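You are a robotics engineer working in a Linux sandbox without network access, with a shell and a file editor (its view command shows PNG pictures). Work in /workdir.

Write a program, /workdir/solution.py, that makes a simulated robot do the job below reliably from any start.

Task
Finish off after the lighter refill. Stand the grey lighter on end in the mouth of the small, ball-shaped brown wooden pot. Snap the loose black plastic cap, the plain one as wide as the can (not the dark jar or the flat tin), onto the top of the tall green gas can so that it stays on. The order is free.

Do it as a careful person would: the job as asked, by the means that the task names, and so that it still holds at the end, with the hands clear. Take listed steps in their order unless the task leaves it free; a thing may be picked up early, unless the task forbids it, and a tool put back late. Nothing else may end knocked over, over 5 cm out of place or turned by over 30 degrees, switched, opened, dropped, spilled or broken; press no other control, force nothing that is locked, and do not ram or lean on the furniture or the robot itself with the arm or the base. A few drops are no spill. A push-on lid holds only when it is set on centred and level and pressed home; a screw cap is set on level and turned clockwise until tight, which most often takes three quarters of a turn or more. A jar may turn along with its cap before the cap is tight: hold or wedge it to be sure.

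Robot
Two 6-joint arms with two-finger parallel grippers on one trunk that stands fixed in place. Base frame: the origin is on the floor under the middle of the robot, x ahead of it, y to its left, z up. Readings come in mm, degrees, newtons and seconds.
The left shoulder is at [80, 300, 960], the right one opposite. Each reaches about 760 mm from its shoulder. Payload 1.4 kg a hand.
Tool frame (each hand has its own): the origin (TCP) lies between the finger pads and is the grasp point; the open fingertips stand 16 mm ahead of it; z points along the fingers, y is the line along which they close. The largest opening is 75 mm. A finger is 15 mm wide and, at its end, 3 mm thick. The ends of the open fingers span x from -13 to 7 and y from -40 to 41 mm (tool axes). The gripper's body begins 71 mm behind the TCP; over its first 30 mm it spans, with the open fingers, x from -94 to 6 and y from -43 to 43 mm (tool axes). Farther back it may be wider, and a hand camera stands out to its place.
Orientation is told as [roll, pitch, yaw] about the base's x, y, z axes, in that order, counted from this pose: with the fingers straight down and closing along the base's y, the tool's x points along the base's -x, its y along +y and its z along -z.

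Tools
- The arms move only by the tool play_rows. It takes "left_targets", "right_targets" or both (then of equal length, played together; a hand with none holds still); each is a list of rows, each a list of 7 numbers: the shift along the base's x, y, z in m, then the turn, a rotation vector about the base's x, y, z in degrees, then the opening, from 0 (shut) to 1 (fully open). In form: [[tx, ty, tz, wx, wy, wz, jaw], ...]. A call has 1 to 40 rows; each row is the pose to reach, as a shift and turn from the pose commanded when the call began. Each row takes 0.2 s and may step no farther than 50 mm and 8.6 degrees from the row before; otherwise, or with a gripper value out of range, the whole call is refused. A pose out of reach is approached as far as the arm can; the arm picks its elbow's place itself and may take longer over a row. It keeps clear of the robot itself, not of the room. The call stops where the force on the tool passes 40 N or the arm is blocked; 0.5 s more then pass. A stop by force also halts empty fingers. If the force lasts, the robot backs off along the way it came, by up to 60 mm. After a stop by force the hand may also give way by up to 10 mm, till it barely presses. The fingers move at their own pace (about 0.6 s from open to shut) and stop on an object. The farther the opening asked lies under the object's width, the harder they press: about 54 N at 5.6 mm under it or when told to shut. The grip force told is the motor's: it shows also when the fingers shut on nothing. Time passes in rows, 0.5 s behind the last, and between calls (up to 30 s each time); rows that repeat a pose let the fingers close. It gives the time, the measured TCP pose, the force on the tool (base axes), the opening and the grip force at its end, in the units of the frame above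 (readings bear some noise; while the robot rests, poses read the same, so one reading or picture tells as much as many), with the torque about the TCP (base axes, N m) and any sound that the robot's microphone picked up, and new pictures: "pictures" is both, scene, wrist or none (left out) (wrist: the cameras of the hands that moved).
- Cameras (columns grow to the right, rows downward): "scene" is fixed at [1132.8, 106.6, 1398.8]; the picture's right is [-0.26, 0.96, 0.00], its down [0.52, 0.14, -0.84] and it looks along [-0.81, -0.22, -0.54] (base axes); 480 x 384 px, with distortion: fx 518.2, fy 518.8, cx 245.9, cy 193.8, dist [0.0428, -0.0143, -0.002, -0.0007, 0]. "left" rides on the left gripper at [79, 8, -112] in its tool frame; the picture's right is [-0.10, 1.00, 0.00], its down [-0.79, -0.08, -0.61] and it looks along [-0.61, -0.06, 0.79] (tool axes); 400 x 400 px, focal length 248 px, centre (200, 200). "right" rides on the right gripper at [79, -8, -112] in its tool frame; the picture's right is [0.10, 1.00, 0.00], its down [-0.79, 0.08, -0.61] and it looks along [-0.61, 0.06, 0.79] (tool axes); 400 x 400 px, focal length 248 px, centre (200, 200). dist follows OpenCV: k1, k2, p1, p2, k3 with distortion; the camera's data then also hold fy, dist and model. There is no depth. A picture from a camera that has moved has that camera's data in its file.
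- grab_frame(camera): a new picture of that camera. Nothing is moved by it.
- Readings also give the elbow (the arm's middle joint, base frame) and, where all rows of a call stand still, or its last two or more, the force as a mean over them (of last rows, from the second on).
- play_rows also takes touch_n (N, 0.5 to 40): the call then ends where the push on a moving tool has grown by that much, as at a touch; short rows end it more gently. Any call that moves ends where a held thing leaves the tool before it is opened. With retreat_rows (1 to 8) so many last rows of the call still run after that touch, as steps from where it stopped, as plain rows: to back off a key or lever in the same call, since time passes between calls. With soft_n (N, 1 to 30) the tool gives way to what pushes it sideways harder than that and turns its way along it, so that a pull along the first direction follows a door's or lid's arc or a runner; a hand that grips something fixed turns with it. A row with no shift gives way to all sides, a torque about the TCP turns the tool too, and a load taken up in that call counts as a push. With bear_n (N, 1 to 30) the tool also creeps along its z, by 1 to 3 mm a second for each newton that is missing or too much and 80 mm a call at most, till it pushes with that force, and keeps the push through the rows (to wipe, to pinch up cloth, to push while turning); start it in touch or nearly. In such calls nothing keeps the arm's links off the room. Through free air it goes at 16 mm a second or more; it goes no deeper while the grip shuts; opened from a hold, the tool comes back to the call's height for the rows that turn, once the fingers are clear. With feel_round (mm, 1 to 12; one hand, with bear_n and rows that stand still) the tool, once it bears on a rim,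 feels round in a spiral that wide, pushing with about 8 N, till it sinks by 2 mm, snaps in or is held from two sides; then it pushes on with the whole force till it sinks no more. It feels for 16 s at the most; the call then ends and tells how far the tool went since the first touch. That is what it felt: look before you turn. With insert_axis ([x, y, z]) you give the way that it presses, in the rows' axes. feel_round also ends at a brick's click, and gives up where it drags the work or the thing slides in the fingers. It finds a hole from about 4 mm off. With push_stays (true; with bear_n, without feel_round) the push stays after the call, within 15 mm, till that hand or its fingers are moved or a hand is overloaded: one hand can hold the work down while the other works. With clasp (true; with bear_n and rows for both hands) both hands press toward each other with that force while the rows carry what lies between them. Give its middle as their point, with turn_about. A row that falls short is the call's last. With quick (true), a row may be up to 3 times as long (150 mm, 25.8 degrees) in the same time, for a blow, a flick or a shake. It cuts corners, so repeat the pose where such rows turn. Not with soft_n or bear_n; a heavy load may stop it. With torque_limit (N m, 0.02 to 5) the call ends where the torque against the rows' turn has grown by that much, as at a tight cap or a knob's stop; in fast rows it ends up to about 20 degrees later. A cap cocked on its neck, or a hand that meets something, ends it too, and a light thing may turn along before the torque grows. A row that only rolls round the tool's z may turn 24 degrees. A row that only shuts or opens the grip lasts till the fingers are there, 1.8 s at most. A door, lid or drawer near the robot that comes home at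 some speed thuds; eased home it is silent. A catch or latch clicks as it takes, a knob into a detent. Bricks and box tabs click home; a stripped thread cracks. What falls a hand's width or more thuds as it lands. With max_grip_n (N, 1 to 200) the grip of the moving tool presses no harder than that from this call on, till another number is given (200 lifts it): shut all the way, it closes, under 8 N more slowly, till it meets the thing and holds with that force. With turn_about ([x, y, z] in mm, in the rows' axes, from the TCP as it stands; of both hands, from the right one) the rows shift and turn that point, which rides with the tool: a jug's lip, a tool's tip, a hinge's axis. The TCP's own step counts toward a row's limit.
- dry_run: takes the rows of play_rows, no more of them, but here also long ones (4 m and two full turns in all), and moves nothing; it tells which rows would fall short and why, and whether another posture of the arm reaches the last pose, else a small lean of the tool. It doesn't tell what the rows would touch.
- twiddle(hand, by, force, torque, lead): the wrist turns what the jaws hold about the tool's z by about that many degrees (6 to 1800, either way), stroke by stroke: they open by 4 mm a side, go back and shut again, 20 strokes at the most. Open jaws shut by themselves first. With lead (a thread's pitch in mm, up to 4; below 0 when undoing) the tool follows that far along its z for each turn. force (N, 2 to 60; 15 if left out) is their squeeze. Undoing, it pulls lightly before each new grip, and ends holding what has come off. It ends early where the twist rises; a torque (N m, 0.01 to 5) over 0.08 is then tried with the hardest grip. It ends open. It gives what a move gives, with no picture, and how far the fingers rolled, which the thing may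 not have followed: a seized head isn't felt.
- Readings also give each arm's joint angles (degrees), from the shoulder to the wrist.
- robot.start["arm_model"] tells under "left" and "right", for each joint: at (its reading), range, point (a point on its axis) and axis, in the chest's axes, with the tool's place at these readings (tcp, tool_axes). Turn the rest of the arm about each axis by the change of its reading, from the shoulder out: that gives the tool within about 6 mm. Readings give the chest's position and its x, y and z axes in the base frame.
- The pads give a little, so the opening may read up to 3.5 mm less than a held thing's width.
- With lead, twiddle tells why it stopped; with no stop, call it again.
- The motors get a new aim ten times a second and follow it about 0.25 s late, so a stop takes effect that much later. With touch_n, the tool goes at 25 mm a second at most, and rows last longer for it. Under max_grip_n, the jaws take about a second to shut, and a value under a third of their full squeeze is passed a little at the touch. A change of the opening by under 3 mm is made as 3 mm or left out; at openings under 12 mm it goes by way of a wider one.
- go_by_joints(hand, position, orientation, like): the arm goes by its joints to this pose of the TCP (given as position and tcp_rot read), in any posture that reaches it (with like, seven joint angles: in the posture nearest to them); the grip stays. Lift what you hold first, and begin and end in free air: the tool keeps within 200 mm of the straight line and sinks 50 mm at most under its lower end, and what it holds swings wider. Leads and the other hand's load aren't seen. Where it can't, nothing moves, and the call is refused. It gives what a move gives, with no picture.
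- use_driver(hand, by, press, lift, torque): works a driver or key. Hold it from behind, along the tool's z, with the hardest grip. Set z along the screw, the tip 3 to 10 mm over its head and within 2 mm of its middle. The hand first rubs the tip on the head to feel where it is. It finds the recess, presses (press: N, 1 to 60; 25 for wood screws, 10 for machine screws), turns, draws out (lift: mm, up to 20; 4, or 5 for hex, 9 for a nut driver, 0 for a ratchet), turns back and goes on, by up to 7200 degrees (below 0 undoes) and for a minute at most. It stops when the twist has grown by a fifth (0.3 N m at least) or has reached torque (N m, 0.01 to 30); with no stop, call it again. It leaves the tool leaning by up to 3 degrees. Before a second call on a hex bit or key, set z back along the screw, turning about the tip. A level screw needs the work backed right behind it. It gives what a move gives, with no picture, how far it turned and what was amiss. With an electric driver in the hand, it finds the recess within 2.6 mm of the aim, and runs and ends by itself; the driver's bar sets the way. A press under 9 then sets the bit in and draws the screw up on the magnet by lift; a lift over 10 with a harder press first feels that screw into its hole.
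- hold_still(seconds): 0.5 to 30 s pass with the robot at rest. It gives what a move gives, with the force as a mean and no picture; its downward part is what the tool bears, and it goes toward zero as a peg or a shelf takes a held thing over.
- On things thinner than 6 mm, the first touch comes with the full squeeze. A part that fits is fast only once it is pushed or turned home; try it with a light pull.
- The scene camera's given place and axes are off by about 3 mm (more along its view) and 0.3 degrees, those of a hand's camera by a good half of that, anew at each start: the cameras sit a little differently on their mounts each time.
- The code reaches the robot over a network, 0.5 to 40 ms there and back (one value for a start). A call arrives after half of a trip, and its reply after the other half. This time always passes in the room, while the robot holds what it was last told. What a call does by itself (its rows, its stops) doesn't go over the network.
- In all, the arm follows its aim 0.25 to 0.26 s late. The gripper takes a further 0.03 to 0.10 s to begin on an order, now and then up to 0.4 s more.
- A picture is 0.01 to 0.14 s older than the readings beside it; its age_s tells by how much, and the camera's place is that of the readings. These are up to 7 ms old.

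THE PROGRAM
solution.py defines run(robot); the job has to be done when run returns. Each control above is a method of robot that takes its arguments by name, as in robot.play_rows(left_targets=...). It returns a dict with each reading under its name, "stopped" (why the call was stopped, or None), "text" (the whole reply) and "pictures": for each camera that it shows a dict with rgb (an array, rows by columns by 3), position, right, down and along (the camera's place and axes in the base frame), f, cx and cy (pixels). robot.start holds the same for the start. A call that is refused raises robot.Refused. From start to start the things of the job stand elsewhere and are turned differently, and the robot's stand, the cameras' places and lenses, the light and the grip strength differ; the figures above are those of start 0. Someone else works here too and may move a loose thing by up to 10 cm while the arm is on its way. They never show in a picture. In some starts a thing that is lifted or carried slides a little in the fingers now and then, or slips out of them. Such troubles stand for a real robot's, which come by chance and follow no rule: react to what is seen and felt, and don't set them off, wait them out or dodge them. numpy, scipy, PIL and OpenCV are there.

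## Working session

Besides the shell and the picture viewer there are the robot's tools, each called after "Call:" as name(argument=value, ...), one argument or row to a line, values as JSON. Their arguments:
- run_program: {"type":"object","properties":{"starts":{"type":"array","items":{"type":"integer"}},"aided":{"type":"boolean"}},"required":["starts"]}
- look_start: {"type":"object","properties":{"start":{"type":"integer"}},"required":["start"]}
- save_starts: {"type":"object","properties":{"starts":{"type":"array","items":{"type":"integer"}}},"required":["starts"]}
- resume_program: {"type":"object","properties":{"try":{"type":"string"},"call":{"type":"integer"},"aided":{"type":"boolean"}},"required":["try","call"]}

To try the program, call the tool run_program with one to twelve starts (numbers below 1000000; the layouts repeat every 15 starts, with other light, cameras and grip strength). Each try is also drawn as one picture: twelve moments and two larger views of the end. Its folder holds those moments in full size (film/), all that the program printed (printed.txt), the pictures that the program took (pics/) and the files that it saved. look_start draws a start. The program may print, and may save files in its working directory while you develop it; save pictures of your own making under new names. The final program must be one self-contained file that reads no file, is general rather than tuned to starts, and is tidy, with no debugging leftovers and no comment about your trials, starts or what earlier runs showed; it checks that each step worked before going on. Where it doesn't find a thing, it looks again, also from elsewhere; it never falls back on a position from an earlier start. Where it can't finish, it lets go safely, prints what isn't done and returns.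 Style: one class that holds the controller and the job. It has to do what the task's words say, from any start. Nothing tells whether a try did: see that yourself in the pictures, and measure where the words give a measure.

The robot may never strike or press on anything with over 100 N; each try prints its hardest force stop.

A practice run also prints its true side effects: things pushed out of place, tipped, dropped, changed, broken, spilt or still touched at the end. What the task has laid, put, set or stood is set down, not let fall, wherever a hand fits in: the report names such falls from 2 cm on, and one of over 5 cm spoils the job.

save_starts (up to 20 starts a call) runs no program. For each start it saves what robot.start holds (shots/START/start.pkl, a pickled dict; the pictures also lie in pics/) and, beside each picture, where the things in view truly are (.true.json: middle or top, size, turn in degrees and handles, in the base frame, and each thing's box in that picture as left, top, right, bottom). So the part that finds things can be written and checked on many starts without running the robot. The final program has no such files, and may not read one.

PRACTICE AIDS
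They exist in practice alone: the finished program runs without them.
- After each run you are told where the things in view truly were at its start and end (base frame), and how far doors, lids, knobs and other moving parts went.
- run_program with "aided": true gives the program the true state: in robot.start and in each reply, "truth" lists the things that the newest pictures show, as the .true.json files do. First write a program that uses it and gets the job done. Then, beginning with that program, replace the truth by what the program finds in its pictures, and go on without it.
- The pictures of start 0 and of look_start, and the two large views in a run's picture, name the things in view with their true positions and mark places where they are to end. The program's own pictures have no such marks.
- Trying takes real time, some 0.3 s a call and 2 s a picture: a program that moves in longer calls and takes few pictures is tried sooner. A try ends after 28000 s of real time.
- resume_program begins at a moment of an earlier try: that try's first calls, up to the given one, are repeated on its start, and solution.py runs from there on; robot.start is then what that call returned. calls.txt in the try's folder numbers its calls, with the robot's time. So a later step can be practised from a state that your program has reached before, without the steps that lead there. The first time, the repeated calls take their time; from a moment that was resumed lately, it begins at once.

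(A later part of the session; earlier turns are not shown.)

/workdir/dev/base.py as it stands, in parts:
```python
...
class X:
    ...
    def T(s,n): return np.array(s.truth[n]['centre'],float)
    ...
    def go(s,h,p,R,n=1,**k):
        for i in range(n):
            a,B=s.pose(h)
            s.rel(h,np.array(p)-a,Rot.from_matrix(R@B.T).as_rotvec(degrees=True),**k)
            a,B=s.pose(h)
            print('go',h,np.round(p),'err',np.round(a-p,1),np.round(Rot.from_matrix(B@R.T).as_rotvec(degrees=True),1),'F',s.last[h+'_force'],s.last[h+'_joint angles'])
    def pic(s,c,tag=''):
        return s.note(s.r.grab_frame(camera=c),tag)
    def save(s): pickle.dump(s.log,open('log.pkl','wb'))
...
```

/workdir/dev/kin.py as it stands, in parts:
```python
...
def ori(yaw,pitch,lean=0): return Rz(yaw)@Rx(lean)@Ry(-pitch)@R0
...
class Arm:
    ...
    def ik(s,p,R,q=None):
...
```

```bash
cd /workdir/dev; cat > fr.py <<'E'
from kin import *
import glob
np.set_printoptions(precision=2,suppress=True,linewidth=200,formatter={'float':lambda v:'%5.2f'%v})
d=sorted(glob.glob('../runs/*/D.pkl'))[-1]
D=pickle.load(open(d,'rb')); log=pickle.load(open(d.replace('D.pkl','log.pkl'),'rb')); A=Arm(log[0][1],'right')
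pq=D[0][3]
for tag,cp,cR,q,p,R,t,F in D[:40]+D[-11:]:
    qc,e=A.ik(cp,cR,q); qr,e=A.ik(p,R,q)
    print(tag[:4].ljust(4),'dq',q-pq,'e',qc-qr,'dp',p-cp); pq=q
E
python3 fr.py
```

```text
big  dq [ 0.00  0.00  0.00  0.00  0.00  0.00] e [ 0.31  0.72 -0.99  1.03  0.10  0.53] dp [ 0.20 -2.90  1.70]
hold dq [ 0.10  0.00  0.00  0.00  0.00  0.00] e [ 0.21  0.73 -1.00  1.05  0.19  0.53] dp [-0.30 -1.90  1.70]
hold dq [ 0.00  0.00  0.00  0.00  0.00  0.00] e [ 0.23  0.68 -0.96  0.95  0.23  0.52] dp [-0.40 -2.00  1.40]
hold dq [ 0.00  0.00  0.00  0.00  0.00  0.00] e [ 0.18  0.66 -0.97  0.95  0.10  0.48] dp [-0.50 -2.00  1.20]
rnd  dq [ 0.10  0.00  0.00  0.00  0.00  0.00] e [ 0.10  0.60 -1.20  1.25  0.11  0.50] dp [-0.95 -1.54  0.02]
rnd  dq [ 0.10  0.00  0.00  0.00  0.10  0.00] e [ 0.21  0.42 -1.22  1.49  0.18  0.58] dp [-0.23 -1.92 -1.11]
rnd  dq [-0.20  0.70  0.10 -0.70  0.00  0.00] e [-0.10  0.44 -0.99  1.14 -0.13  0.34] dp [-0.99 -0.29 -0.07]
rnd  dq [-3.10 -1.10  3.70 -1.40 -1.80 -2.30] e [-0.43 -1.16 -1.00  0.88 -0.72  0.03] dp [-4.10 -0.50 -12.67]
rnd  dq [ 3.50  0.40 -2.40  0.90  2.10  2.50] e [-0.22  0.26 -1.53  1.74 -0.22  0.30] dp [-2.21 -0.14 -3.41]
rnd  dq [ 0.60  1.50 -2.00  0.70  0.30  0.40] e [-0.22  0.03 -1.56  1.89 -0.22  0.35] dp [-2.06 -0.11 -5.06]
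rnd  dq [-0.50  0.00  0.00  0.00 -0.10 -0.40] e [-0.62 -0.55 -0.94  1.74 -0.69  0.04] dp [-1.03  2.93 -5.90]
rnd  dq [-0.20  0.00  1.40 -0.70  0.00  0.00] e [-0.61 -0.63 -0.88  1.11 -0.77 -0.03] dp [-2.77  1.62 -7.49]
rnd  dq [ 0.60  0.00  1.20 -1.50  0.30  0.40] e [ 0.05 -0.33 -0.64  0.99 -0.32  0.40] dp [ 0.09 -1.84 -4.08]
rnd  dq [-0.20  0.00 -1.50  2.40 -0.10  0.00] e [-0.13 -0.73 -1.80  1.58 -0.42  0.26] dp [-4.40 -2.90 -13.07]
rnd  dq [-0.20  0.00  0.00 -0.10  0.00 -0.20] e [-0.52 -0.79 -1.40  1.25 -0.81 -0.01] dp [-4.61 -0.39 -11.64]
rnd  dq [-2.90  0.00 -4.30  3.40 -1.90 -2.20] e [-0.56 -0.61 -1.84  2.06 -0.92 -0.05] dp [-3.42  0.61 -11.57]
rnd  dq [ 2.80  0.00  2.90 -3.00  1.50  2.00] e [-0.16 -0.30 -0.97  1.33 -0.21  0.32] dp [-1.09 -0.06 -5.33]
rnd  dq [ 1.50  2.50 -8.60  6.00  0.90  1.10] e [-0.03  0.34 -1.89  2.05 -0.10  0.46] dp [-1.60 -1.32 -4.62]
rnd  dq [-1.70  0.80  6.80 -8.20 -0.70 -1.10] e [-0.54  0.32 -0.94  1.16 -0.81 -0.05] dp [-1.68  1.61 -0.30]
rnd  dq [-1.90 -3.80  2.70  1.70 -1.30 -1.50] e [-0.72 -0.88 -1.35  2.03 -0.97 -0.13] dp [-2.38  2.36 -10.34]
rnd  dq [ 3.20  2.40 -0.10 -1.70  1.80  2.30] e [-0.59  0.32 -1.61  0.94 -0.56 -0.01] dp [-6.16  0.25 -5.09]
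rnd  dq [-0.40 -2.60  0.40  1.90 -0.10 -0.30] e [-1.12 -0.83 -1.14  1.83 -0.99 -0.33] dp [-3.43  5.44 -8.98]
rnd  dq [ 0.40  0.00  0.70 -0.60  0.30  0.40] e [-0.33 -0.44 -0.88  1.22 -0.40  0.17] dp [-1.65  0.65 -5.90]
rnd  dq [-0.40  0.50 -0.20 -0.10 -0.30 -0.40] e [-0.90  0.36 -2.04  1.24 -0.89 -0.17] dp [-7.84  1.13 -6.69]
rnd  dq [ 0.10 -0.10 -1.30  1.60  0.10  0.00] e [-0.54 -0.58 -1.72  1.72 -0.63  0.12] dp [-4.56  0.28 -11.12]
rnd  dq [-4.00  2.60 -1.60 -2.10 -2.50 -2.80] e [-0.52 -0.01 -1.14  1.08 -0.92 -0.03] dp [-3.06  0.45 -4.46]
rnd  dq [ 3.10 -1.80 -0.20  3.60  1.60  2.20] e [-0.37 -1.35 -1.05  1.27 -0.31  0.20] dp [-3.08  0.55 -14.11]
rnd  dq [ 0.10 -0.30  3.10 -3.20  0.10  0.00] e [-0.25 -1.23 -0.13  0.71 -0.12  0.39] dp [-0.43  1.29 -8.64]
rnd  dq [ 0.20 -0.30 -0.20  1.00  0.10  0.20] e [-0.06 -1.09 -1.36  1.39 -0.03  0.50] dp [-3.44 -1.86 -13.66]
up   dq [-0.10 -1.20 -1.90  2.60  0.00 -0.10] e [-0.28 -0.90 -1.56  1.78 -0.21  0.29] dp [-3.10 -0.10 -12.70]
down dq [ 0.00  0.00  0.00 -0.10  0.00  0.00] e [-0.24 -0.73 -1.30  1.35 -0.19  0.31] dp [-3.00 -0.30 -10.70]
down dq [ 0.00  0.10  0.00  0.00  0.00  0.00] e [-0.28 -0.59 -1.05  0.95 -0.21  0.29] dp [-3.10 -0.10 -8.90]
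down dq [ 0.00  0.00  0.00 -0.50  0.00  0.00] e [-0.32 -0.37 -0.89  1.00 -0.21  0.28] dp [-2.20  0.80 -6.10]
down dq [ 0.10  0.00  0.10 -0.20  0.00  0.10] e [-0.42 -0.24 -0.73  0.88 -0.32  0.25] dp [-2.00  1.50 -4.30]
down dq [ 0.00  0.00  0.20 -0.50  0.00  0.00] e [-0.39 -0.05 -0.68  0.86 -0.32  0.25] dp [-1.60  1.50 -2.60]
down dq [ 0.00  0.00  0.30 -0.40  0.00  0.00] e [-0.38  0.11 -0.67  0.81 -0.24  0.29] dp [-1.60  1.60 -1.40]
down dq [ 0.00  0.10  0.40 -0.60  0.00  0.00] e [-0.42  0.21 -0.78  1.02 -0.28  0.23] dp [-1.50  1.90 -0.80]
down dq [ 0.10  0.10  0.40 -0.50  0.00  0.00] e [-0.40  0.25 -0.93  1.06 -0.18  0.30] dp [-2.10  1.70 -1.40]
down dq [-0.10  0.10  0.00 -0.20  0.00  0.00] e [-0.41  0.35 -0.78  0.88 -0.28  0.24] dp [-1.80  1.70  0.00]
down dq [ 0.10  0.30  0.30 -0.50  0.00  0.00] e [-0.44  0.22 -0.74  0.86 -0.30  0.26] dp [-1.90  1.80 -0.80]
up   dq [-8.30 28.10 -47.30 75.10  8.80 -75.80] e [-0.25 -0.07 -2.91  2.31 -0.02  0.51] dp [-3.20  0.40 -12.50]
down dq [-0.10 -0.10  0.20 -0.30  0.00  0.00] e [-0.14  0.15 -2.85  2.33 -0.05  0.55] dp [-2.60 -0.30 -10.80]
down dq [ 0.10  0.10  0.10 -0.30  0.00  0.00] e [-0.24  0.11 -2.44  2.06  0.01  0.50] dp [-2.20  0.80 -9.50]
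down dq [ 0.00  0.00  0.50 -0.40  0.00  0.10] e [-0.33  0.14 -2.63  2.08 -0.03  0.45] dp [-3.00  1.10 -9.90]
down dq [ 0.00  0.00  0.20 -0.30  0.00 -0.10] e [-0.28  0.33 -2.64  2.12 -0.03  0.49] dp [-2.70  0.80 -8.70]
down dq [ 0.00  0.00  0.60 -0.50  0.00  0.00] e [-0.27  0.33 -2.82  2.17  0.04  0.54] dp [-3.40  0.60 -9.50]
down dq [ 0.00  0.00  0.10 -0.40  0.00  0.00] e [-0.25  0.37 -2.52  2.09  0.03  0.48] dp [-2.50  0.80 -8.10]
down dq [ 0.00  0.00  0.50 -0.60  0.00  0.00] e [-0.23  0.41 -2.67  2.19  0.03  0.49] dp [-2.70  0.60 -8.40]
down dq [ 0.00  0.00  0.40 -0.30  0.00  0.00] e [-0.22  0.57 -2.84  2.21  0.02  0.50] dp [-3.20  0.30 -7.90]
down dq [ 0.00  0.00  0.90 -0.70  0.00  0.00] e [-0.23  0.58 -3.28  2.44  0.01  0.51] dp [-4.30 -0.10 -9.50]
down dq [ 0.00  0.00  0.00 -0.10  0.00  0.00] e [-0.25  0.69 -3.08  2.22 -0.03  0.53] dp [-4.10  0.00 -7.80]
```

```bash
cd /workdir/dev; cat > ba.py <<'E'
# offline reference: SIFT bundle adjustment over the wrist and scene pictures of one run
from kin import *
import sys,cv2
from scipy.optimize import least_squares
from scipy.sparse import lil_matrix
np.set_printoptions(precision=1,suppress=True,linewidth=200)
def getviews(f):
    log=pickle.load(open(f,'rb')); V=[]
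    for tag,o in log:
        for c,p in (o.get('pictures') or {}).items():
            V.append(dict(cam=c,p=p,o=o,C=np.array(p['position']),R=np.array([p['right'],p['down'],p['along']]).T,tag=tag))
            u,s,vt=np.linalg.svd(V[-1]['R']); V[-1]['R']=u@vt
    return V
def norm(p,uv):
    K=np.array([[p['f'],0,p['cx']-.5],[0,p.get('fy',p['f']),p['cy']-.5],[0,0,1]])
    return cv2.undistortPoints(uv.reshape(-1,1,2).astype(np.float64),K,np.array(p.get('dist',np.zeros(5)))).reshape(-1,2)
def ortho(v,s=1.):
    xs=np.arange(400,900,s); ys=np.arange(-450,350,s); X,Y=np.meshgrid(xs,ys,indexing='ij')
    P=(np.stack([X,Y,X*0+760.5],-1)-v['C'])@v['R']; p=v['p']; z=np.maximum(P[...,2],1)
    a,b=P[...,0]/z,P[...,1]/z
    if 'dist' in p:
        k1,k2,p1,p2,_=p['dist']; r2=np.minimum(a*a+b*b,1); k=1+k1*r2+k2*r2*r2
        a,b=a*k+2*p1*a*b+p2*(r2+2*a*a),b*k+p1*(r2+2*b*b)+2*p2*a*b
    u=(a*p['f']+p['cx']-.5).astype(np.float32); w=(b*p.get('fy',p['f'])+p['cy']-.5).astype(np.float32)
    return cv2.remap(p['rgb'],u,w,cv2.INTER_CUBIC)
if __name__=='__main__':
    V=getviews(sys.argv[1])
    print([(i,v['cam']) for i,v in enumerate(V)])
    cv2.imwrite('../v/a.png',np.vstack([np.hstack([ortho(V[int(i)])[:,:,::-1] for i in sys.argv[2+k:4+k]]) for k in (0,2)]))
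E
python3 ba.py ../runs/004_start3/log.pkl 0 4 5 9
```

```text
[(0, 'scene'), (1, 'right'), (2, 'left'), (3, 'right'), (4, 'right'), (5, 'right'), (6, 'right'), (7, 'right'), (8, 'scene'), (9, 'right'), (10, 'right'), (11, 'right'), (12, 'scene'), (13, 'right'), (14, 'right'), (15, 'scene'), (16, 'right'), (17, 'right'), (18, 'scene')]
```

View /workdir/v/a.png

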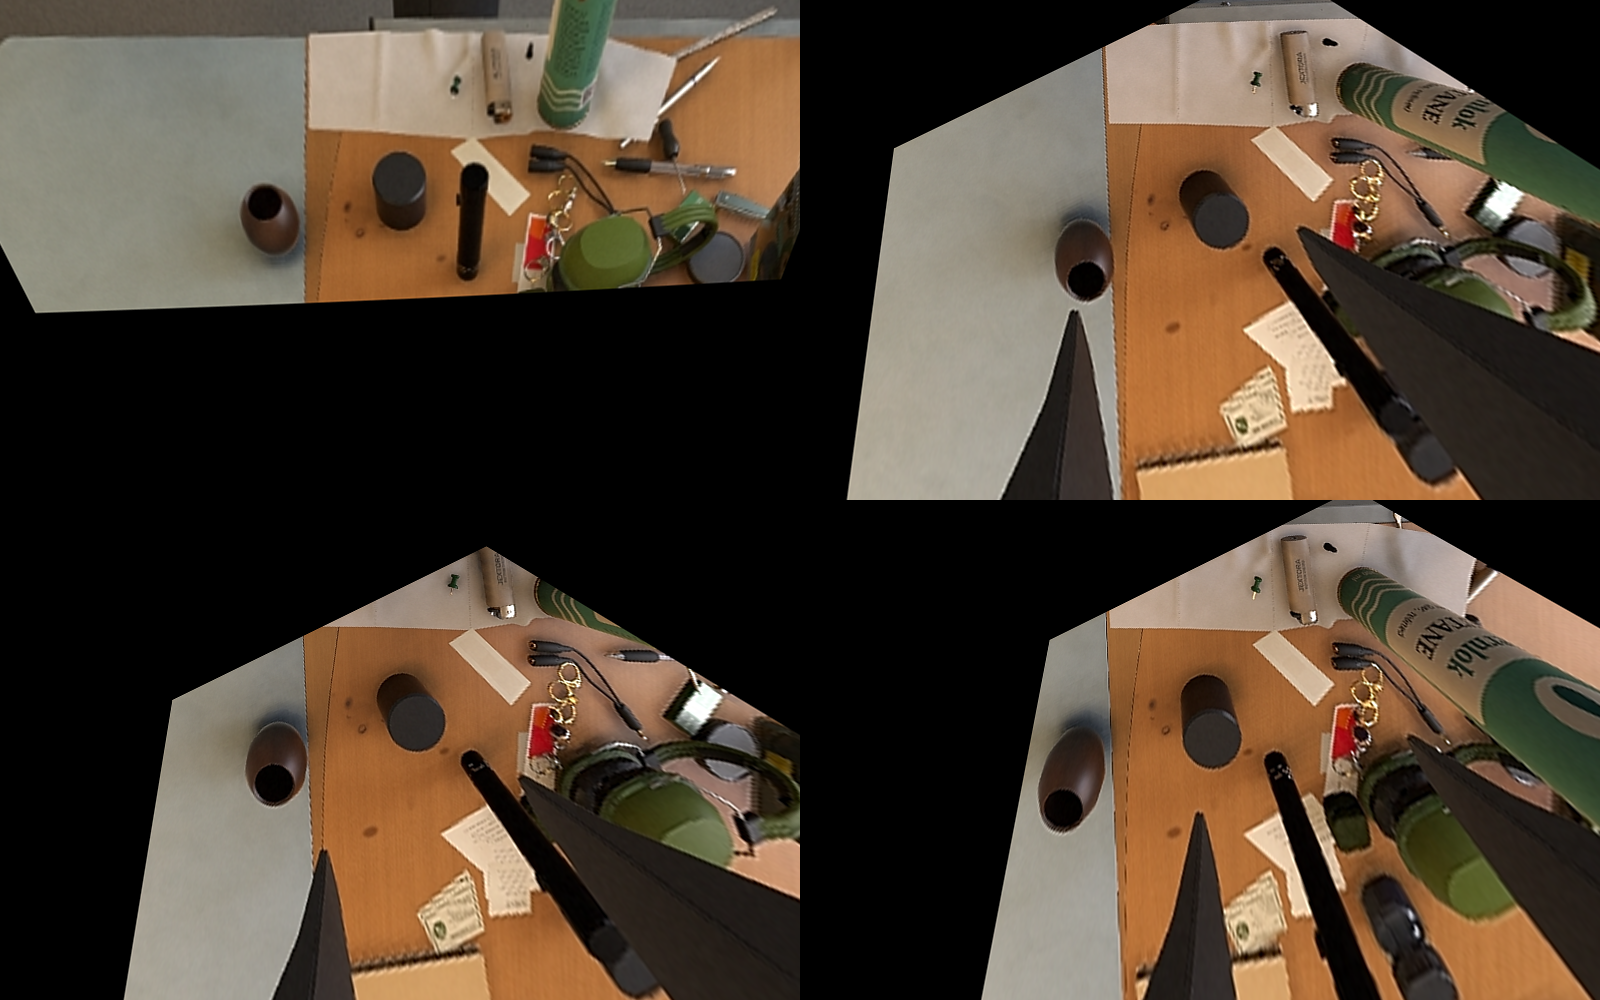

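```bash
cd /workdir; cat > dev/e5.py <<'E'
def run(robot):
    x=X(robot)
    import builtins; builtins.print=lambda *a,**k:None
    L=x.T('pocket lighter'); C=x.T('butane can'); P=x.T('small wooden pot'); K=C+[101,-163,0];K[2]=778
    h='right'
    az=lambda p,s=-300: np.degrees(np.arctan2(p[1]-s,p[0]-60))
    x.go(h,[450,-220,1010],ori(10,15)); x.pic(h,'over1')
    x.go(h,[470,-70,1010],ori(25,20)); x.pic(h,'over2')
    x.go(h,L+[-20,-50,130],ori(15,35)); x.pic(h,'L130')
    x.go(h,L+[-15,-15,60],ori(10,42,10)); x.pic(h,'L60')
    x.go(h,L+[-5,-8,42],ori(10,42,10)); x.pic(h,'L42')
    x.go(h,L+[-20,-50,130],ori(15,35))
    x.go(h,K+[-40,-20,90],ori(az(K),48)); x.pic(h,'K90')
    x.go(h,K+[-10,-5,50],ori(az(K),48)); x.pic(h,'K50')
    x.go(h,K+[-90,-20,210],ori(az(K),50))
    x.go(h,C+[-60,-60,140],ori(az(C),50)); x.pic(h,'C140')
    x.go(h,[470,-200,1000],ori(10,40))
    x.go(h,P+[-50,0,130],ori(az(P),55)); x.pic(h,'P130')
    x.go(h,P+[0,0,100],ori(az(P),65)); x.pic(h,'P100')
    x.go(h,[470,-250,960],ori(20,20))
    x.go(h,[470,-270,900],ori(85,-25)); x.pic(h,'S')
    x.go(h,[400,-280,960],ori(0,0))
    h='left'
    x.go(h,[380,220,1030],ori(-20,15)); x.pic(h,'lover')
    x.go(h,C+[-15,5,170],ori(az(C,300),28),jaw=0); x.pic(h,'lC')
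    x.go(h,[380,220,1030],ori(-20,15)); x.pic('scene','end')
    x.save()
E
cat dev/kin.py dev/base.py dev/e5.py > solution.py
```

```text
(no output)
```

Call:
run_program(
  starts=[0,1,2,5,7,10,13,14],
  aided=true,
)

```text
start 0: the program ran to its end; ended at 29 s after 33 calls; force stops 0; side effects: none; picture: runs/010_start0/film.png
truly, at the start (base frame, mm): pocket lighter middle [528.0, 45.0, 768.0], turned -85.0 degrees; small wooden pot middle [569.0, -249.0, 784.0], turned 132.0 degrees; butane can middle [549.0, 113.0, 857.0], turned -75.0 degrees; square file middle [483.0, 267.0, 763.0], turned -65.0 degrees; mechanical pencil middle [549.0, 219.0, 764.0], turned -48.0 degrees; steel micro spatula middle [515.0, 155.0, 762.0], turned 6.0 degrees; stubby screwdriver middle [612.0, 221.0, 770.0], turned 14.0 degrees; ballpoint pen middle [616.0, 215.0, 765.0], turned -94.0 degrees; thick filling nozzle middle [500.0, 78.0, 767.0], turned 0.0 degrees; clipper lever middle [654.0, 291.0, 767.0], turned to -0.0 degrees (shut 0.0, open 360.0); nail clipper middle [655.0, 293.0, 765.0], turned -109.0 degrees; chewing gum pack middle [667.0, 234.0, 764.0], turned -39.0 degrees; splitter lead middle [630.0, 142.0, 764.0]; splitter socket middle [602.0, 97.0, 765.0], turned 82.0 degrees; splitter lead middle [638.0, 138.0, 764.0]; paper tissue strip middle [530.0, 26.0, 761.0], its own corners [[477.0, -143.0, 760.0], [573.0, -143.0, 760.0], [595.0, 195.0, 771.0], [491.0, 179.0, 763.0]], 100% lying open
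truly, at the end (base frame, mm): pocket lighter middle [529.0, 44.0, 768.0], turned -84.0 degrees; small wooden pot middle [569.0, -249.0, 784.0], turned 132.0 degrees; butane can middle [549.0, 113.0, 857.0], turned -75.0 degrees; valve stem middle [549.0, 113.0, 959.0], slid to -0.0 (shut 0.0, open 2.0); square file middle [483.0, 267.0, 763.0], turned -65.0 degrees; steel micro spatula middle [515.0, 155.0, 762.0], turned 6.0 degrees; mechanical pencil middle [549.0, 219.0, 764.0], turned -48.0 degrees; thick filling nozzle middle [500.0, 78.0, 767.0], turned 0.0 degrees; stubby screwdriver middle [612.0, 221.0, 770.0], turned 14.0 degrees; ballpoint pen middle [616.0, 215.0, 765.0], turned -94.0 degrees; paper tissue strip middle [530.0, 26.0, 761.0], its own corners [[477.0, -143.0, 760.0], [573.0, -143.0, 760.0], [595.0, 195.0, 771.0], [491.0, 179.0, 763.0]], 100% lying open; spark wheel middle [567.0, 46.0, 768.0], turned to 0.0 degrees (shut 0.0, open 360.0); splitter socket middle [602.0, 97.0, 765.0], turned 82.0 degrees; push pin middle [538.0, 3.0, 765.0], turned 76.0 degrees; splitter lead middle [630.0, 142.0, 764.0]; splitter socket middle [615.0, 95.0, 765.0], turned 88.0 degrees
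truly, parts that move: clipper lever turns from 0 (shut) to 360 (open) degrees: -0 at the start, -0 to -0 on the way, -0 at the end; spark wheel turns from 0 (shut) to 360 (open) degrees: 0 at the start, 0 to 0 on the way, 0 at the end; gas lever slides from 0 (shut) to 3 (open) mm: -0 at the start, -0 to -0 on the way, -0 at the end; valve stem slides from 0 (shut) to 2 (open) mm: -0 at the start, -0 to -0 on the way, -0 at the end; torch button slides from 0 (shut) to 2 (open) mm: -0 at the start, -0 to -0 on the way, -0 at the end

start 1: the program ran to its end; ended at 29 s after 33 calls; force stops 0; side effects: none; picture: runs/010_start1/film.png
truly, at the start (base frame, mm): pocket lighter middle [478.0, 45.0, 768.0], turned -85.0 degrees; small wooden pot middle [586.0, -285.0, 784.0], turned -130.0 degrees; butane can middle [499.0, 113.0, 857.0], turned -75.0 degrees; square file middle [433.0, 267.0, 763.0], turned -65.0 degrees; mechanical pencil middle [499.0, 219.0, 764.0], turned -48.0 degrees; steel micro spatula middle [465.0, 155.0, 762.0], turned 6.0 degrees; stubby screwdriver middle [562.0, 221.0, 770.0], turned 14.0 degrees; ballpoint pen middle [566.0, 215.0, 765.0], turned -94.0 degrees; clipper lever middle [604.0, 291.0, 767.0], turned to -0.0 degrees (shut 0.0, open 360.0); nail clipper middle [605.0, 293.0, 765.0], turned -109.0 degrees; brass spacer middle [618.0, 331.0, 764.0], turned 16.0 degrees; thick filling nozzle middle [450.0, 78.0, 767.0], turned 0.0 degrees; chewing gum pack middle [617.0, 234.0, 764.0], turned -39.0 degrees; splitter lead middle [580.0, 142.0, 764.0]; splitter lead middle [588.0, 138.0, 764.0]; splitter socket middle [552.0, 97.0, 765.0], turned 82.0 degrees
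truly, at the end (base frame, mm): pocket lighter middle [478.0, 45.0, 768.0], turned -85.0 degrees; small wooden pot middle [586.0, -285.0, 784.0], turned -130.0 degrees; butane can middle [499.0, 113.0, 857.0], turned -75.0 degrees; valve stem middle [499.0, 113.0, 959.0], slid to -0.0 (shut 0.0, open 2.0); square file middle [433.0, 267.0, 763.0], turned -65.0 degrees; mechanical pencil middle [499.0, 219.0, 764.0], turned -48.0 degrees; stubby screwdriver middle [562.0, 221.0, 770.0], turned 14.0 degrees; ballpoint pen middle [566.0, 215.0, 765.0], turned -94.0 degrees; splitter socket middle [552.0, 97.0, 765.0], turned 82.0 degrees; splitter lead middle [580.0, 142.0, 764.0]; paper tissue strip middle [480.0, 26.0, 761.0], its own corners [[427.0, -143.0, 760.0], [523.0, -143.0, 760.0], [545.0, 195.0, 771.0], [441.0, 179.0, 763.0]], 100% lying open; splitter socket middle [565.0, 95.0, 765.0], turned 88.0 degrees; splitter lead middle [588.0, 138.0, 764.0]; thin gold ring middle [583.0, 118.0, 762.0], turned 19.0 degrees; clipper lever middle [604.0, 291.0, 767.0], turned to -0.0 degrees (shut 0.0, open 360.0); can cap middle [600.0, -50.0, 778.0], turned 0.0 degrees
truly, parts that move: clipper lever turns from 0 (shut) to 360 (open) degrees: -0 at the start, -0 to -0 on the way, -0 at the end; valve stem slides from 0 (shut) to 2 (open) mm: -0 at the start, -0 to -0 on the way, -0 at the end; gas lever slides from 0 (shut) to 3 (open) mm: -0 at the start, -0 to -0 on the way, -0 at the end; torch button slides from 0 (shut) to 2 (open) mm: -0 at the start, -0 to -0 on the way, -0 at the end; spark wheel turns from 0 (shut) to 360 (open) degrees: 0 at the start, 0 to 0 on the way, 0 at the end

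start 2: the program ran to its end; ended at 29 s after 33 calls; force stops 0; side effects: none; picture: runs/010_start2/film.png
truly, at the start (base frame, mm): pocket lighter middle [478.0, -5.0, 768.0], turned -85.0 degrees; small wooden pot middle [581.0, -265.0, 784.0], turned 71.0 degrees; butane can middle [499.0, 63.0, 857.0], turned -75.0 degrees; square file middle [433.0, 217.0, 763.0], turned -65.0 degrees; mechanical pencil middle [499.0, 169.0, 764.0], turned -48.0 degrees; steel micro spatula middle [465.0, 105.0, 762.0], turned 6.0 degrees; push pin middle [488.0, -47.0, 765.0], turned 76.0 degrees; stubby screwdriver middle [562.0, 171.0, 770.0], turned 14.0 degrees; can cap middle [600.0, -100.0, 778.0], turned 0.0 degrees; ballpoint pen middle [566.0, 165.0, 765.0], turned -94.0 degrees; paper tissue strip middle [480.0, -24.0, 761.0], its own corners [[427.0, -193.0, 760.0], [523.0, -193.0, 760.0], [545.0, 145.0, 771.0], [441.0, 129.0, 763.0]], 100% lying open; clipper lever middle [604.0, 241.0, 767.0], turned to -0.0 degrees (shut 0.0, open 360.0); thick filling nozzle middle [450.0, 28.0, 767.0], turned 0.0 degrees; nail clipper middle [605.0, 243.0, 765.0], turned -109.0 degrees; brass spacer middle [618.0, 281.0, 764.0], turned 16.0 degrees; chewing gum pack middle [617.0, 184.0, 764.0], turned -39.0 degrees
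truly, at the end (base frame, mm): pocket lighter middle [478.0, -5.0, 768.0], turned -85.0 degrees; small wooden pot middle [581.0, -265.0, 784.0], turned 71.0 degrees; butane can middle [499.0, 63.0, 857.0], turned -75.0 degrees; valve stem middle [499.0, 63.0, 959.0], slid to -0.0 (shut 0.0, open 2.0); square file middle [433.0, 217.0, 763.0], turned -65.0 degrees; mechanical pencil middle [499.0, 169.0, 764.0], turned -48.0 degrees; stubby screwdriver middle [562.0, 171.0, 770.0], turned 14.0 degrees; push pin middle [488.0, -47.0, 765.0], turned 76.0 degrees; can cap middle [600.0, -100.0, 778.0], turned 0.0 degrees; ballpoint pen middle [566.0, 165.0, 765.0], turned -94.0 degrees; paper tissue strip middle [480.0, -24.0, 761.0], its own corners [[427.0, -193.0, 760.0], [523.0, -193.0, 760.0], [545.0, 145.0, 771.0], [441.0, 129.0, 763.0]], 100% lying open; clipper lever middle [604.0, 241.0, 767.0], turned to -0.0 degrees (shut 0.0, open 360.0); smoked box lid middle [682.0, 261.0, 863.0], turned to -0.0 degrees (shut 0.0, open 110.0); nail clipper middle [605.0, 243.0, 765.0], turned -109.0 degrees; splitter lead middle [580.0, 92.0, 764.0]; chewing gum pack middle [617.0, 184.0, 764.0], turned -39.0 degrees
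truly, parts that move: clipper lever turns from 0 (shut) to 360 (open) degrees: -0 at the start, -0 to -0 on the way, -0 at the end; torch button slides from 0 (shut) to 2 (open) mm: -0 at the start, -0 to -0 on the way, -0 at the end; valve stem slides from 0 (shut) to 2 (open) mm: -0 at the start, -0 to -0 on the way, -0 at the end; gas lever slides from 0 (shut) to 3 (open) mm: -0 at the start, -0 to -0 on the way, -0 at the end; smoked box lid turns from 0 (shut) to 110 (open) degrees: -0 at the start, -0 to -0 on the way, -0 at the end; task lamp button slides from 0 (shut) to 3 (open) mm: -0 at the start, -0 to -0 on the way, -0 at the end

start 5: the program ran to its end; ended at 29 s after 33 calls; force stops 0; side effects: none; picture: runs/010_start5/film.png
truly, at the start (base frame, mm): pocket lighter middle [478.0, 45.0, 768.0], turned -85.0 degrees; small wooden pot middle [723.0, -156.0, 784.0], turned -59.0 degrees; butane can middle [499.0, 113.0, 857.0], turned -75.0 degrees; square file middle [433.0, 267.0, 763.0], turned -65.0 degrees; mechanical pencil middle [499.0, 219.0, 764.0], turned -48.0 degrees; steel micro spatula middle [465.0, 155.0, 762.0], turned 6.0 degrees; stubby screwdriver middle [562.0, 221.0, 770.0], turned 14.0 degrees; ballpoint pen middle [566.0, 215.0, 765.0], turned -94.0 degrees; clipper lever middle [604.0, 291.0, 767.0], turned to -0.0 degrees (shut 0.0, open 360.0); nail clipper middle [605.0, 293.0, 765.0], turned -109.0 degrees; brass spacer middle [618.0, 331.0, 764.0], turned 16.0 degrees; chewing gum pack middle [617.0, 234.0, 764.0], turned -39.0 degrees; thick filling nozzle middle [450.0, 78.0, 767.0], turned 0.0 degrees; splitter lead middle [580.0, 142.0, 764.0]; splitter lead middle [588.0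, 138.0, 764.0]; splitter socket middle [552.0, 97.0, 765.0], turned 82.0 degrees
truly, at the end (base frame, mm): pocket lighter middle [478.0, 45.0, 768.0], turned -85.0 degrees; small wooden pot middle [723.0, -156.0, 784.0], turned -59.0 degrees; butane can middle [499.0, 113.0, 857.0], turned -75.0 degrees; valve stem middle [499.0, 113.0, 959.0], slid to -0.0 (shut 0.0, open 2.0); mechanical pencil middle [499.0, 219.0, 764.0], turned -48.0 degrees; stubby screwdriver middle [562.0, 221.0, 770.0], turned 14.0 degrees; ballpoint pen middle [566.0, 215.0, 765.0], turned -94.0 degrees; splitter socket middle [552.0, 97.0, 765.0], turned 82.0 degrees; paper tissue strip middle [480.0, 26.0, 761.0], its own corners [[427.0, -143.0, 760.0], [523.0, -143.0, 760.0], [545.0, 195.0, 771.0], [441.0, 179.0, 763.0]], 100% lying open; splitter lead middle [580.0, 142.0, 764.0]; splitter socket middle [565.0, 95.0, 765.0], turned 88.0 degrees; splitter lead middle [588.0, 138.0, 764.0]; thin gold ring middle [583.0, 118.0, 762.0], turned 19.0 degrees; clipper lever middle [604.0, 291.0, 767.0], turned to -0.0 degrees (shut 0.0, open 360.0); chewing gum pack middle [617.0, 234.0, 764.0], turned -39.0 degrees; push pin middle [488.0, 3.0, 765.0], turned 76.0 degrees
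truly, parts that move: clipper lever turns from 0 (shut) to 360 (open) degrees: -0 at the start, -0 to -0 on the way, -0 at the end; valve stem slides from 0 (shut) to 2 (open) mm: -0 at the start, -0 to -0 on the way, -0 at the end; gas lever slides from 0 (shut) to 3 (open) mm: -0 at the start, -0 to -0 on the way, -0 at the end; torch button slides from 0 (shut) to 2 (open) mm: -0 at the start, -0 to -0 on the way, -0 at the end; spark wheel turns from 0 (shut) to 360 (open) degrees: 0 at the start, 0 to 0 on the way, 0 at the end

start 7: the program ran to its end; ended at 30 s after 33 calls; force stops 0; side effects: none; picture: runs/010_start7/film.png
truly, at the start (base frame, mm): pocket lighter middle [478.0, 45.0, 768.0], turned -85.0 degrees; small wooden pot middle [647.0, -277.0, 784.0], turned -46.0 degrees; butane can middle [499.0, 113.0, 857.0], turned -75.0 degrees; square file middle [433.0, 267.0, 763.0], turned -65.0 degrees; mechanical pencil middle [499.0, 219.0, 764.0], turned -48.0 degrees; steel micro spatula middle [465.0, 155.0, 762.0], turned 6.0 degrees; stubby screwdriver middle [562.0, 221.0, 770.0], turned 14.0 degrees; ballpoint pen middle [566.0, 215.0, 765.0], turned -94.0 degrees; clipper lever middle [604.0, 291.0, 767.0], turned to -0.0 degrees (shut 0.0, open 360.0); nail clipper middle [605.0, 293.0, 765.0], turned -109.0 degrees; brass spacer middle [618.0, 331.0, 764.0], turned 16.0 degrees; thick filling nozzle middle [450.0, 78.0, 767.0], turned 0.0 degrees; chewing gum pack middle [617.0, 234.0, 764.0], turned -39.0 degrees; splitter lead middle [580.0, 142.0, 764.0]; splitter lead middle [588.0, 138.0, 764.0]; splitter socket middle [552.0, 97.0, 765.0], turned 82.0 degrees
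truly, at the end (base frame, mm): pocket lighter middle [478.0, 45.0, 768.0], turned -85.0 degrees; small wooden pot middle [647.0, -277.0, 784.0], turned -46.0 degrees; butane can middle [499.0, 113.0, 857.0], turned -75.0 degrees; valve stem middle [499.0, 113.0, 959.0], slid to -0.0 (shut 0.0, open 2.0); stubby screwdriver middle [562.0, 221.0, 770.0], turned 14.0 degrees; ballpoint pen middle [566.0, 215.0, 765.0], turned -94.0 degrees; splitter socket middle [552.0, 97.0, 765.0], turned 82.0 degrees; paper tissue strip middle [480.0, 26.0, 761.0], its own corners [[427.0, -143.0, 760.0], [523.0, -143.0, 760.0], [545.0, 195.0, 771.0], [441.0, 179.0, 763.0]], 100% lying open; splitter lead middle [580.0, 142.0, 764.0]; splitter socket middle [565.0, 95.0, 765.0], turned 88.0 degrees; splitter lead middle [588.0, 138.0, 764.0]; thin gold ring middle [583.0, 118.0, 762.0], turned 19.0 degrees; clipper lever middle [604.0, 291.0, 767.0], turned to -0.0 degrees (shut 0.0, open 360.0); can cap middle [600.0, -50.0, 778.0], turned 0.0 degrees; push pin middle [488.0, 3.0, 765.0], turned 76.0 degrees; chewing gum pack middle [617.0, 234.0, 764.0], turned -39.0 degrees
truly, parts that move: clipper lever turns from 0 (shut) to 360 (open) degrees: -0 at the start, -0 to -0 on the way, -0 at the end; valve stem slides from 0 (shut) to 2 (open) mm: -0 at the start, -0 to -0 on the way, -0 at the end; gas lever slides from 0 (shut) to 3 (open) mm: -0 at the start, -0 to -0 on the way, -0 at the end; torch button slides from 0 (shut) to 2 (open) mm: -0 at the start, -0 to -0 on the way, -0 at the end

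start 10: the program ran to its end; ended at 29 s after 33 calls; force stops 0; side effects: none; picture: runs/010_start10/film.png
truly, at the start (base frame, mm): pocket lighter middle [478.0, 95.0, 768.0], turned -85.0 degrees; small wooden pot middle [570.0, -241.0, 784.0], turned -122.0 degrees; butane can middle [499.0, 163.0, 857.0], turned -75.0 degrees; square file middle [433.0, 317.0, 763.0], turned -65.0 degrees; mechanical pencil middle [499.0, 269.0, 764.0], turned -48.0 degrees; steel micro spatula middle [465.0, 205.0, 762.0], turned 6.0 degrees; stubby screwdriver middle [562.0, 271.0, 770.0], turned 14.0 degrees; ballpoint pen middle [566.0, 265.0, 765.0], turned -94.0 degrees; thick filling nozzle middle [450.0, 128.0, 767.0], turned 0.0 degrees; clipper lever middle [604.0, 341.0, 767.0], turned to -0.0 degrees (shut 0.0, open 360.0); splitter lead middle [580.0, 192.0, 764.0]; nail clipper middle [605.0, 343.0, 765.0], turned -109.0 degrees; splitter socket middle [552.0, 147.0, 765.0], turned 82.0 degrees; chewing gum pack middle [617.0, 284.0, 764.0], turned -39.0 degrees; splitter lead middle [588.0, 188.0, 764.0]; splitter socket middle [565.0, 145.0, 765.0], turned 88.0 degrees
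truly, at the end (base frame, mm): pocket lighter middle [478.0, 95.0, 768.0], turned -85.0 degrees; small wooden pot middle [570.0, -241.0, 784.0], turned -122.0 degrees; butane can middle [499.0, 163.0, 857.0], turned -75.0 degrees; valve stem middle [499.0, 163.0, 959.0], slid to -0.0 (shut 0.0, open 2.0); square file middle [433.0, 317.0, 763.0], turned -65.0 degrees; mechanical pencil middle [499.0, 269.0, 764.0], turned -48.0 degrees; stubby screwdriver middle [562.0, 271.0, 770.0], turned 14.0 degrees; paper tissue strip middle [480.0, 76.0, 761.0], its own corners [[427.0, -93.0, 760.0], [523.0, -93.0, 760.0], [545.0, 245.0, 771.0], [441.0, 229.0, 763.0]], 100% lying open; splitter socket middle [552.0, 147.0, 765.0], turned 82.0 degrees; ballpoint pen middle [566.0, 265.0, 765.0], turned -94.0 degrees; push pin middle [488.0, 53.0, 765.0], turned 76.0 degrees; splitter socket middle [565.0, 145.0, 765.0], turned 88.0 degrees; splitter lead middle [580.0, 192.0, 764.0]; splitter lead middle [588.0, 188.0, 764.0]; thin gold ring middle [583.0, 168.0, 762.0], turned 19.0 degrees; gold cluster ring middle [599.0, 158.0, 763.0], turned 53.0 degrees
truly, parts that move: clipper lever turns from 0 (shut) to 360 (open) degrees: -0 at the start, -0 to -0 on the way, -0 at the end; valve stem slides from 0 (shut) to 2 (open) mm: -0 at the start, -0 to -0 on the way, -0 at the end; gas lever slides from 0 (shut) to 3 (open) mm: -0 at the start, -0 to -0 on the way, -0 at the end; torch button slides from 0 (shut) to 2 (open) mm: -0 at the start, -0 to -0 on the way, -0 at the end; spark wheel turns from 0 (shut) to 360 (open) degrees: 0 at the start, 0 to 0 on the way, 0 at the end

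start 13: the program ran to its end; ended at 30 s after 33 calls; force stops 0; side effects: none; picture: runs/010_start13/film.png
truly, at the start (base frame, mm): pocket lighter middle [528.0, 95.0, 768.0], turned -85.0 degrees; small wooden pot middle [636.0, -224.0, 784.0], turned 173.0 degrees; butane can middle [549.0, 163.0, 857.0], turned -75.0 degrees; square file middle [483.0, 317.0, 763.0], turned -65.0 degrees; steel micro spatula middle [515.0, 205.0, 762.0], turned 6.0 degrees; mechanical pencil middle [549.0, 269.0, 764.0], turned -48.0 degrees; stubby screwdriver middle [612.0, 271.0, 770.0], turned 14.0 degrees; thick filling nozzle middle [500.0, 128.0, 767.0], turned 0.0 degrees; ballpoint pen middle [616.0, 265.0, 765.0], turned -94.0 degrees; splitter lead middle [630.0, 192.0, 764.0]; clipper lever middle [654.0, 341.0, 767.0], turned to -0.0 degrees (shut 0.0, open 360.0); paper tissue strip middle [530.0, 76.0, 761.0], its own corners [[477.0, -93.0, 760.0], [573.0, -93.0, 760.0], [595.0, 245.0, 771.0], [491.0, 229.0, 763.0]], 100% lying open; nail clipper middle [655.0, 343.0, 765.0], turned -109.0 degrees; splitter lead middle [638.0, 188.0, 764.0]; chewing gum pack middle [667.0, 284.0, 764.0], turned -39.0 degrees; thin gold ring middle [633.0, 168.0, 762.0], turned 19.0 degrees
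truly, at the end (base frame, mm): pocket lighter middle [529.0, 93.0, 768.0], turned -84.0 degrees; small wooden pot middle [636.0, -224.0, 784.0], turned 173.0 degrees; butane can middle [549.0, 163.0, 857.0], turned -75.0 degrees; valve stem middle [549.0, 163.0, 959.0], slid to -0.0 (shut 0.0, open 2.0); paper tissue strip middle [530.0, 76.0, 761.0], its own corners [[477.0, -93.0, 760.0], [573.0, -93.0, 760.0], [595.0, 245.0, 771.0], [491.0, 229.0, 763.0]], 100% lying open; stubby screwdriver middle [612.0, 271.0, 770.0], turned 14.0 degrees; push pin middle [538.0, 53.0, 765.0], turned 76.0 degrees; ballpoint pen middle [616.0, 265.0, 765.0], turned -94.0 degrees; splitter lead middle [630.0, 192.0, 764.0]; splitter lead middle [638.0, 188.0, 764.0]; thin gold ring middle [633.0, 168.0, 762.0], turned 19.0 degrees; wrapped plaster middle [619.0, 90.0, 760.0], its own corners [[596.0, 49.0, 760.0], [661.0, 109.0, 760.0], [661.0, 109.0, 760.0], [581.0, 73.0, 761.0]], 100% lying open; gold cluster ring middle [649.0, 158.0, 763.0], turned 53.0 degrees; splitter plug middle [679.0, 224.0, 765.0], turned 34.0 degrees; chewing gum pack middle [667.0, 284.0, 764.0], turned -39.0 degrees; gold signet ring middle [668.0, 159.0, 763.0], turned -91.0 degrees
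truly, parts that move: clipper lever turns from 0 (shut) to 360 (open) degrees: -0 at the start, -0 to -0 on the way, -0 at the end; gas lever slides from 0 (shut) to 3 (open) mm: -0 at the start, -0 to -0 on the way, -0 at the end; valve stem slides from 0 (shut) to 2 (open) mm: -0 at the start, -0 to -0 on the way, -0 at the end; torch button slides from 0 (shut) to 2 (open) mm: -0 at the start, -0 to -0 on the way, -0 at the end; spark wheel turns from 0 (shut) to 360 (open) degrees: 0 at the start, 0 to 0 on the way, 0 at the end

start 14: the program ran to its end; ended at 29 s after 33 calls; force stops 0; side effects: none; picture: runs/010_start14/film.png
truly, at the start (base frame, mm): pocket lighter middle [478.0, -5.0, 768.0], turned -85.0 degrees; small wooden pot middle [590.0, -236.0, 784.0], turned -103.0 degrees; butane can middle [499.0, 63.0, 857.0], turned -75.0 degrees; square file middle [433.0, 217.0, 763.0], turned -65.0 degrees; mechanical pencil middle [499.0, 169.0, 764.0], turned -48.0 degrees; steel micro spatula middle [465.0, 105.0, 762.0], turned 6.0 degrees; push pin middle [488.0, -47.0, 765.0], turned 76.0 degrees; stubby screwdriver middle [562.0, 171.0, 770.0], turned 14.0 degrees; can cap middle [600.0, -100.0, 778.0], turned 0.0 degrees; ballpoint pen middle [566.0, 165.0, 765.0], turned -94.0 degrees; paper tissue strip middle [480.0, -24.0, 761.0], its own corners [[427.0, -193.0, 760.0], [523.0, -193.0, 760.0], [545.0, 145.0, 771.0], [441.0, 129.0, 763.0]], 100% lying open; clipper lever middle [604.0, 241.0, 767.0], turned to -0.0 degrees (shut 0.0, open 360.0); nail clipper middle [605.0, 243.0, 765.0], turned -109.0 degrees; brass spacer middle [618.0, 281.0, 764.0], turned 16.0 degrees; chewing gum pack middle [617.0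, 184.0, 764.0], turned -39.0 degrees; wrapped plaster middle [569.0, -10.0, 760.0], its own corners [[546.0, -51.0, 760.0], [611.0, 9.0, 760.0], [611.0, 9.0, 760.0], [531.0, -27.0, 761.0]], 100% lying open
truly, at the end (base frame, mm): pocket lighter middle [478.0, -5.0, 768.0], turned -85.0 degrees; small wooden pot middle [590.0, -236.0, 784.0], turned -103.0 degrees; butane can middle [499.0, 63.0, 857.0], turned -75.0 degrees; valve stem middle [499.0, 63.0, 959.0], slid to -0.0 (shut 0.0, open 2.0); square file middle [433.0, 217.0, 763.0], turned -65.0 degrees; mechanical pencil middle [499.0, 169.0, 764.0], turned -48.0 degrees; stubby screwdriver middle [562.0, 171.0, 770.0], turned 14.0 degrees; push pin middle [488.0, -47.0, 765.0], turned 76.0 degrees; can cap middle [600.0, -100.0, 778.0], turned 0.0 degrees; ballpoint pen middle [566.0, 165.0, 765.0], turned -94.0 degrees; paper tissue strip middle [480.0, -24.0, 761.0], its own corners [[427.0, -193.0, 760.0], [523.0, -193.0, 760.0], [545.0, 145.0, 771.0], [441.0, 129.0, 763.0]], 100% lying open; clipper lever middle [604.0, 241.0, 767.0], turned to -0.0 degrees (shut 0.0, open 360.0); smoked box lid middle [682.0, 261.0, 863.0], turned to -0.0 degrees (shut 0.0, open 110.0); nail clipper middle [605.0, 243.0, 765.0], turned -109.0 degrees; splitter lead middle [580.0, 92.0, 764.0]; chewing gum pack middle [617.0, 184.0, 764.0], turned -39.0 degrees
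truly, parts that move: clipper lever turns from 0 (shut) to 360 (open) degrees: -0 at the start, -0 to -0 on the way, -0 at the end; torch button slides from 0 (shut) to 2 (open) mm: -0 at the start, -0 to -0 on the way, -0 at the end; valve stem slides from 0 (shut) to 2 (open) mm: -0 at the start, -0 to -0 on the way, -0 at the end; gas lever slides from 0 (shut) to 3 (open) mm: -0 at the start, -0 to -0 on the way, -0 at the end; smoked box lid turns from 0 (shut) to 110 (open) degrees: -0 at the start, -0 to -0 on the way, -0 at the end
```

```bash
cd /workdir/dev; python3 - <<'E'
from ba import *
import glob
for s in (0,13):
    log=pickle.load(open(f'../runs/010_start{s}/log.pkl','rb'))
    print([(o['t'],t,[x['centre'][:2] for x in o['truth'] if x['name']=='pocket lighter']) for t,o in log if t])
rows=[]
for s in (0,1,2,5,7,10,13,14):
    V={v['tag']:v for v in getviews(f'../runs/010_start{s}/log.pkl')}
    rows.append(np.hstack([V[t]['p']['rgb'][:180,:,::-1] for t in ('over2','L130','L42','K50','P100')]))
cv2.imwrite('../v/a.png',np.vstack(rows))
E
```

```text
[(1.3, 'over1', [[528.0, 45.0]]), (2.7, 'over2', [[528.0, 45.0]]), (4.0, 'L130', [[528.0, 45.0]]), (5.2, 'L60', [[528.0, 45.0]]), (5.9, 'L42', [[529.0, 44.0]]), (8.4, 'K90', [[529.0, 44.0]]), (9.3, 'K50', [[529.0, 44.0]]), (12.2, 'C140', [[529.0, 44.0]]), (15.4, 'P130', [[529.0, 44.0]]), (16.3, 'P100', [[529.0, 44.0]]), (21.2, 'S', [[529.0, 44.0]]), (25.9, 'lover', [[529.0, 44.0]]), (27.5, 'lC', [[529.0, 44.0]]), (29.0, 'end', [[529.0, 44.0]])]
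[(1.4, 'over1', [[528.0, 95.0]]), (2.9, 'over2', [[528.0, 95.0]]), (4.4, 'L130', [[528.0, 95.0]]), (5.6, 'L60', [[528.0, 95.0]]), (6.3, 'L42', [[529.0, 93.0]]), (8.8, 'K90', [[529.0, 93.0]]), (9.8, 'K50', [[529.0, 93.0]]), (12.6, 'C140', [[529.0, 93.0]]), (16.1, 'P130', [[529.0, 93.0]]), (17.0, 'P100', [[529.0, 93.0]]), (21.8, 'S', [[529.0, 93.0]]), (26.5, 'lover', [[529.0, 93.0]]), (28.1, 'lC', [[529.0, 93.0]]), (29.6, 'end', [[529.0, 93.0]])]
```

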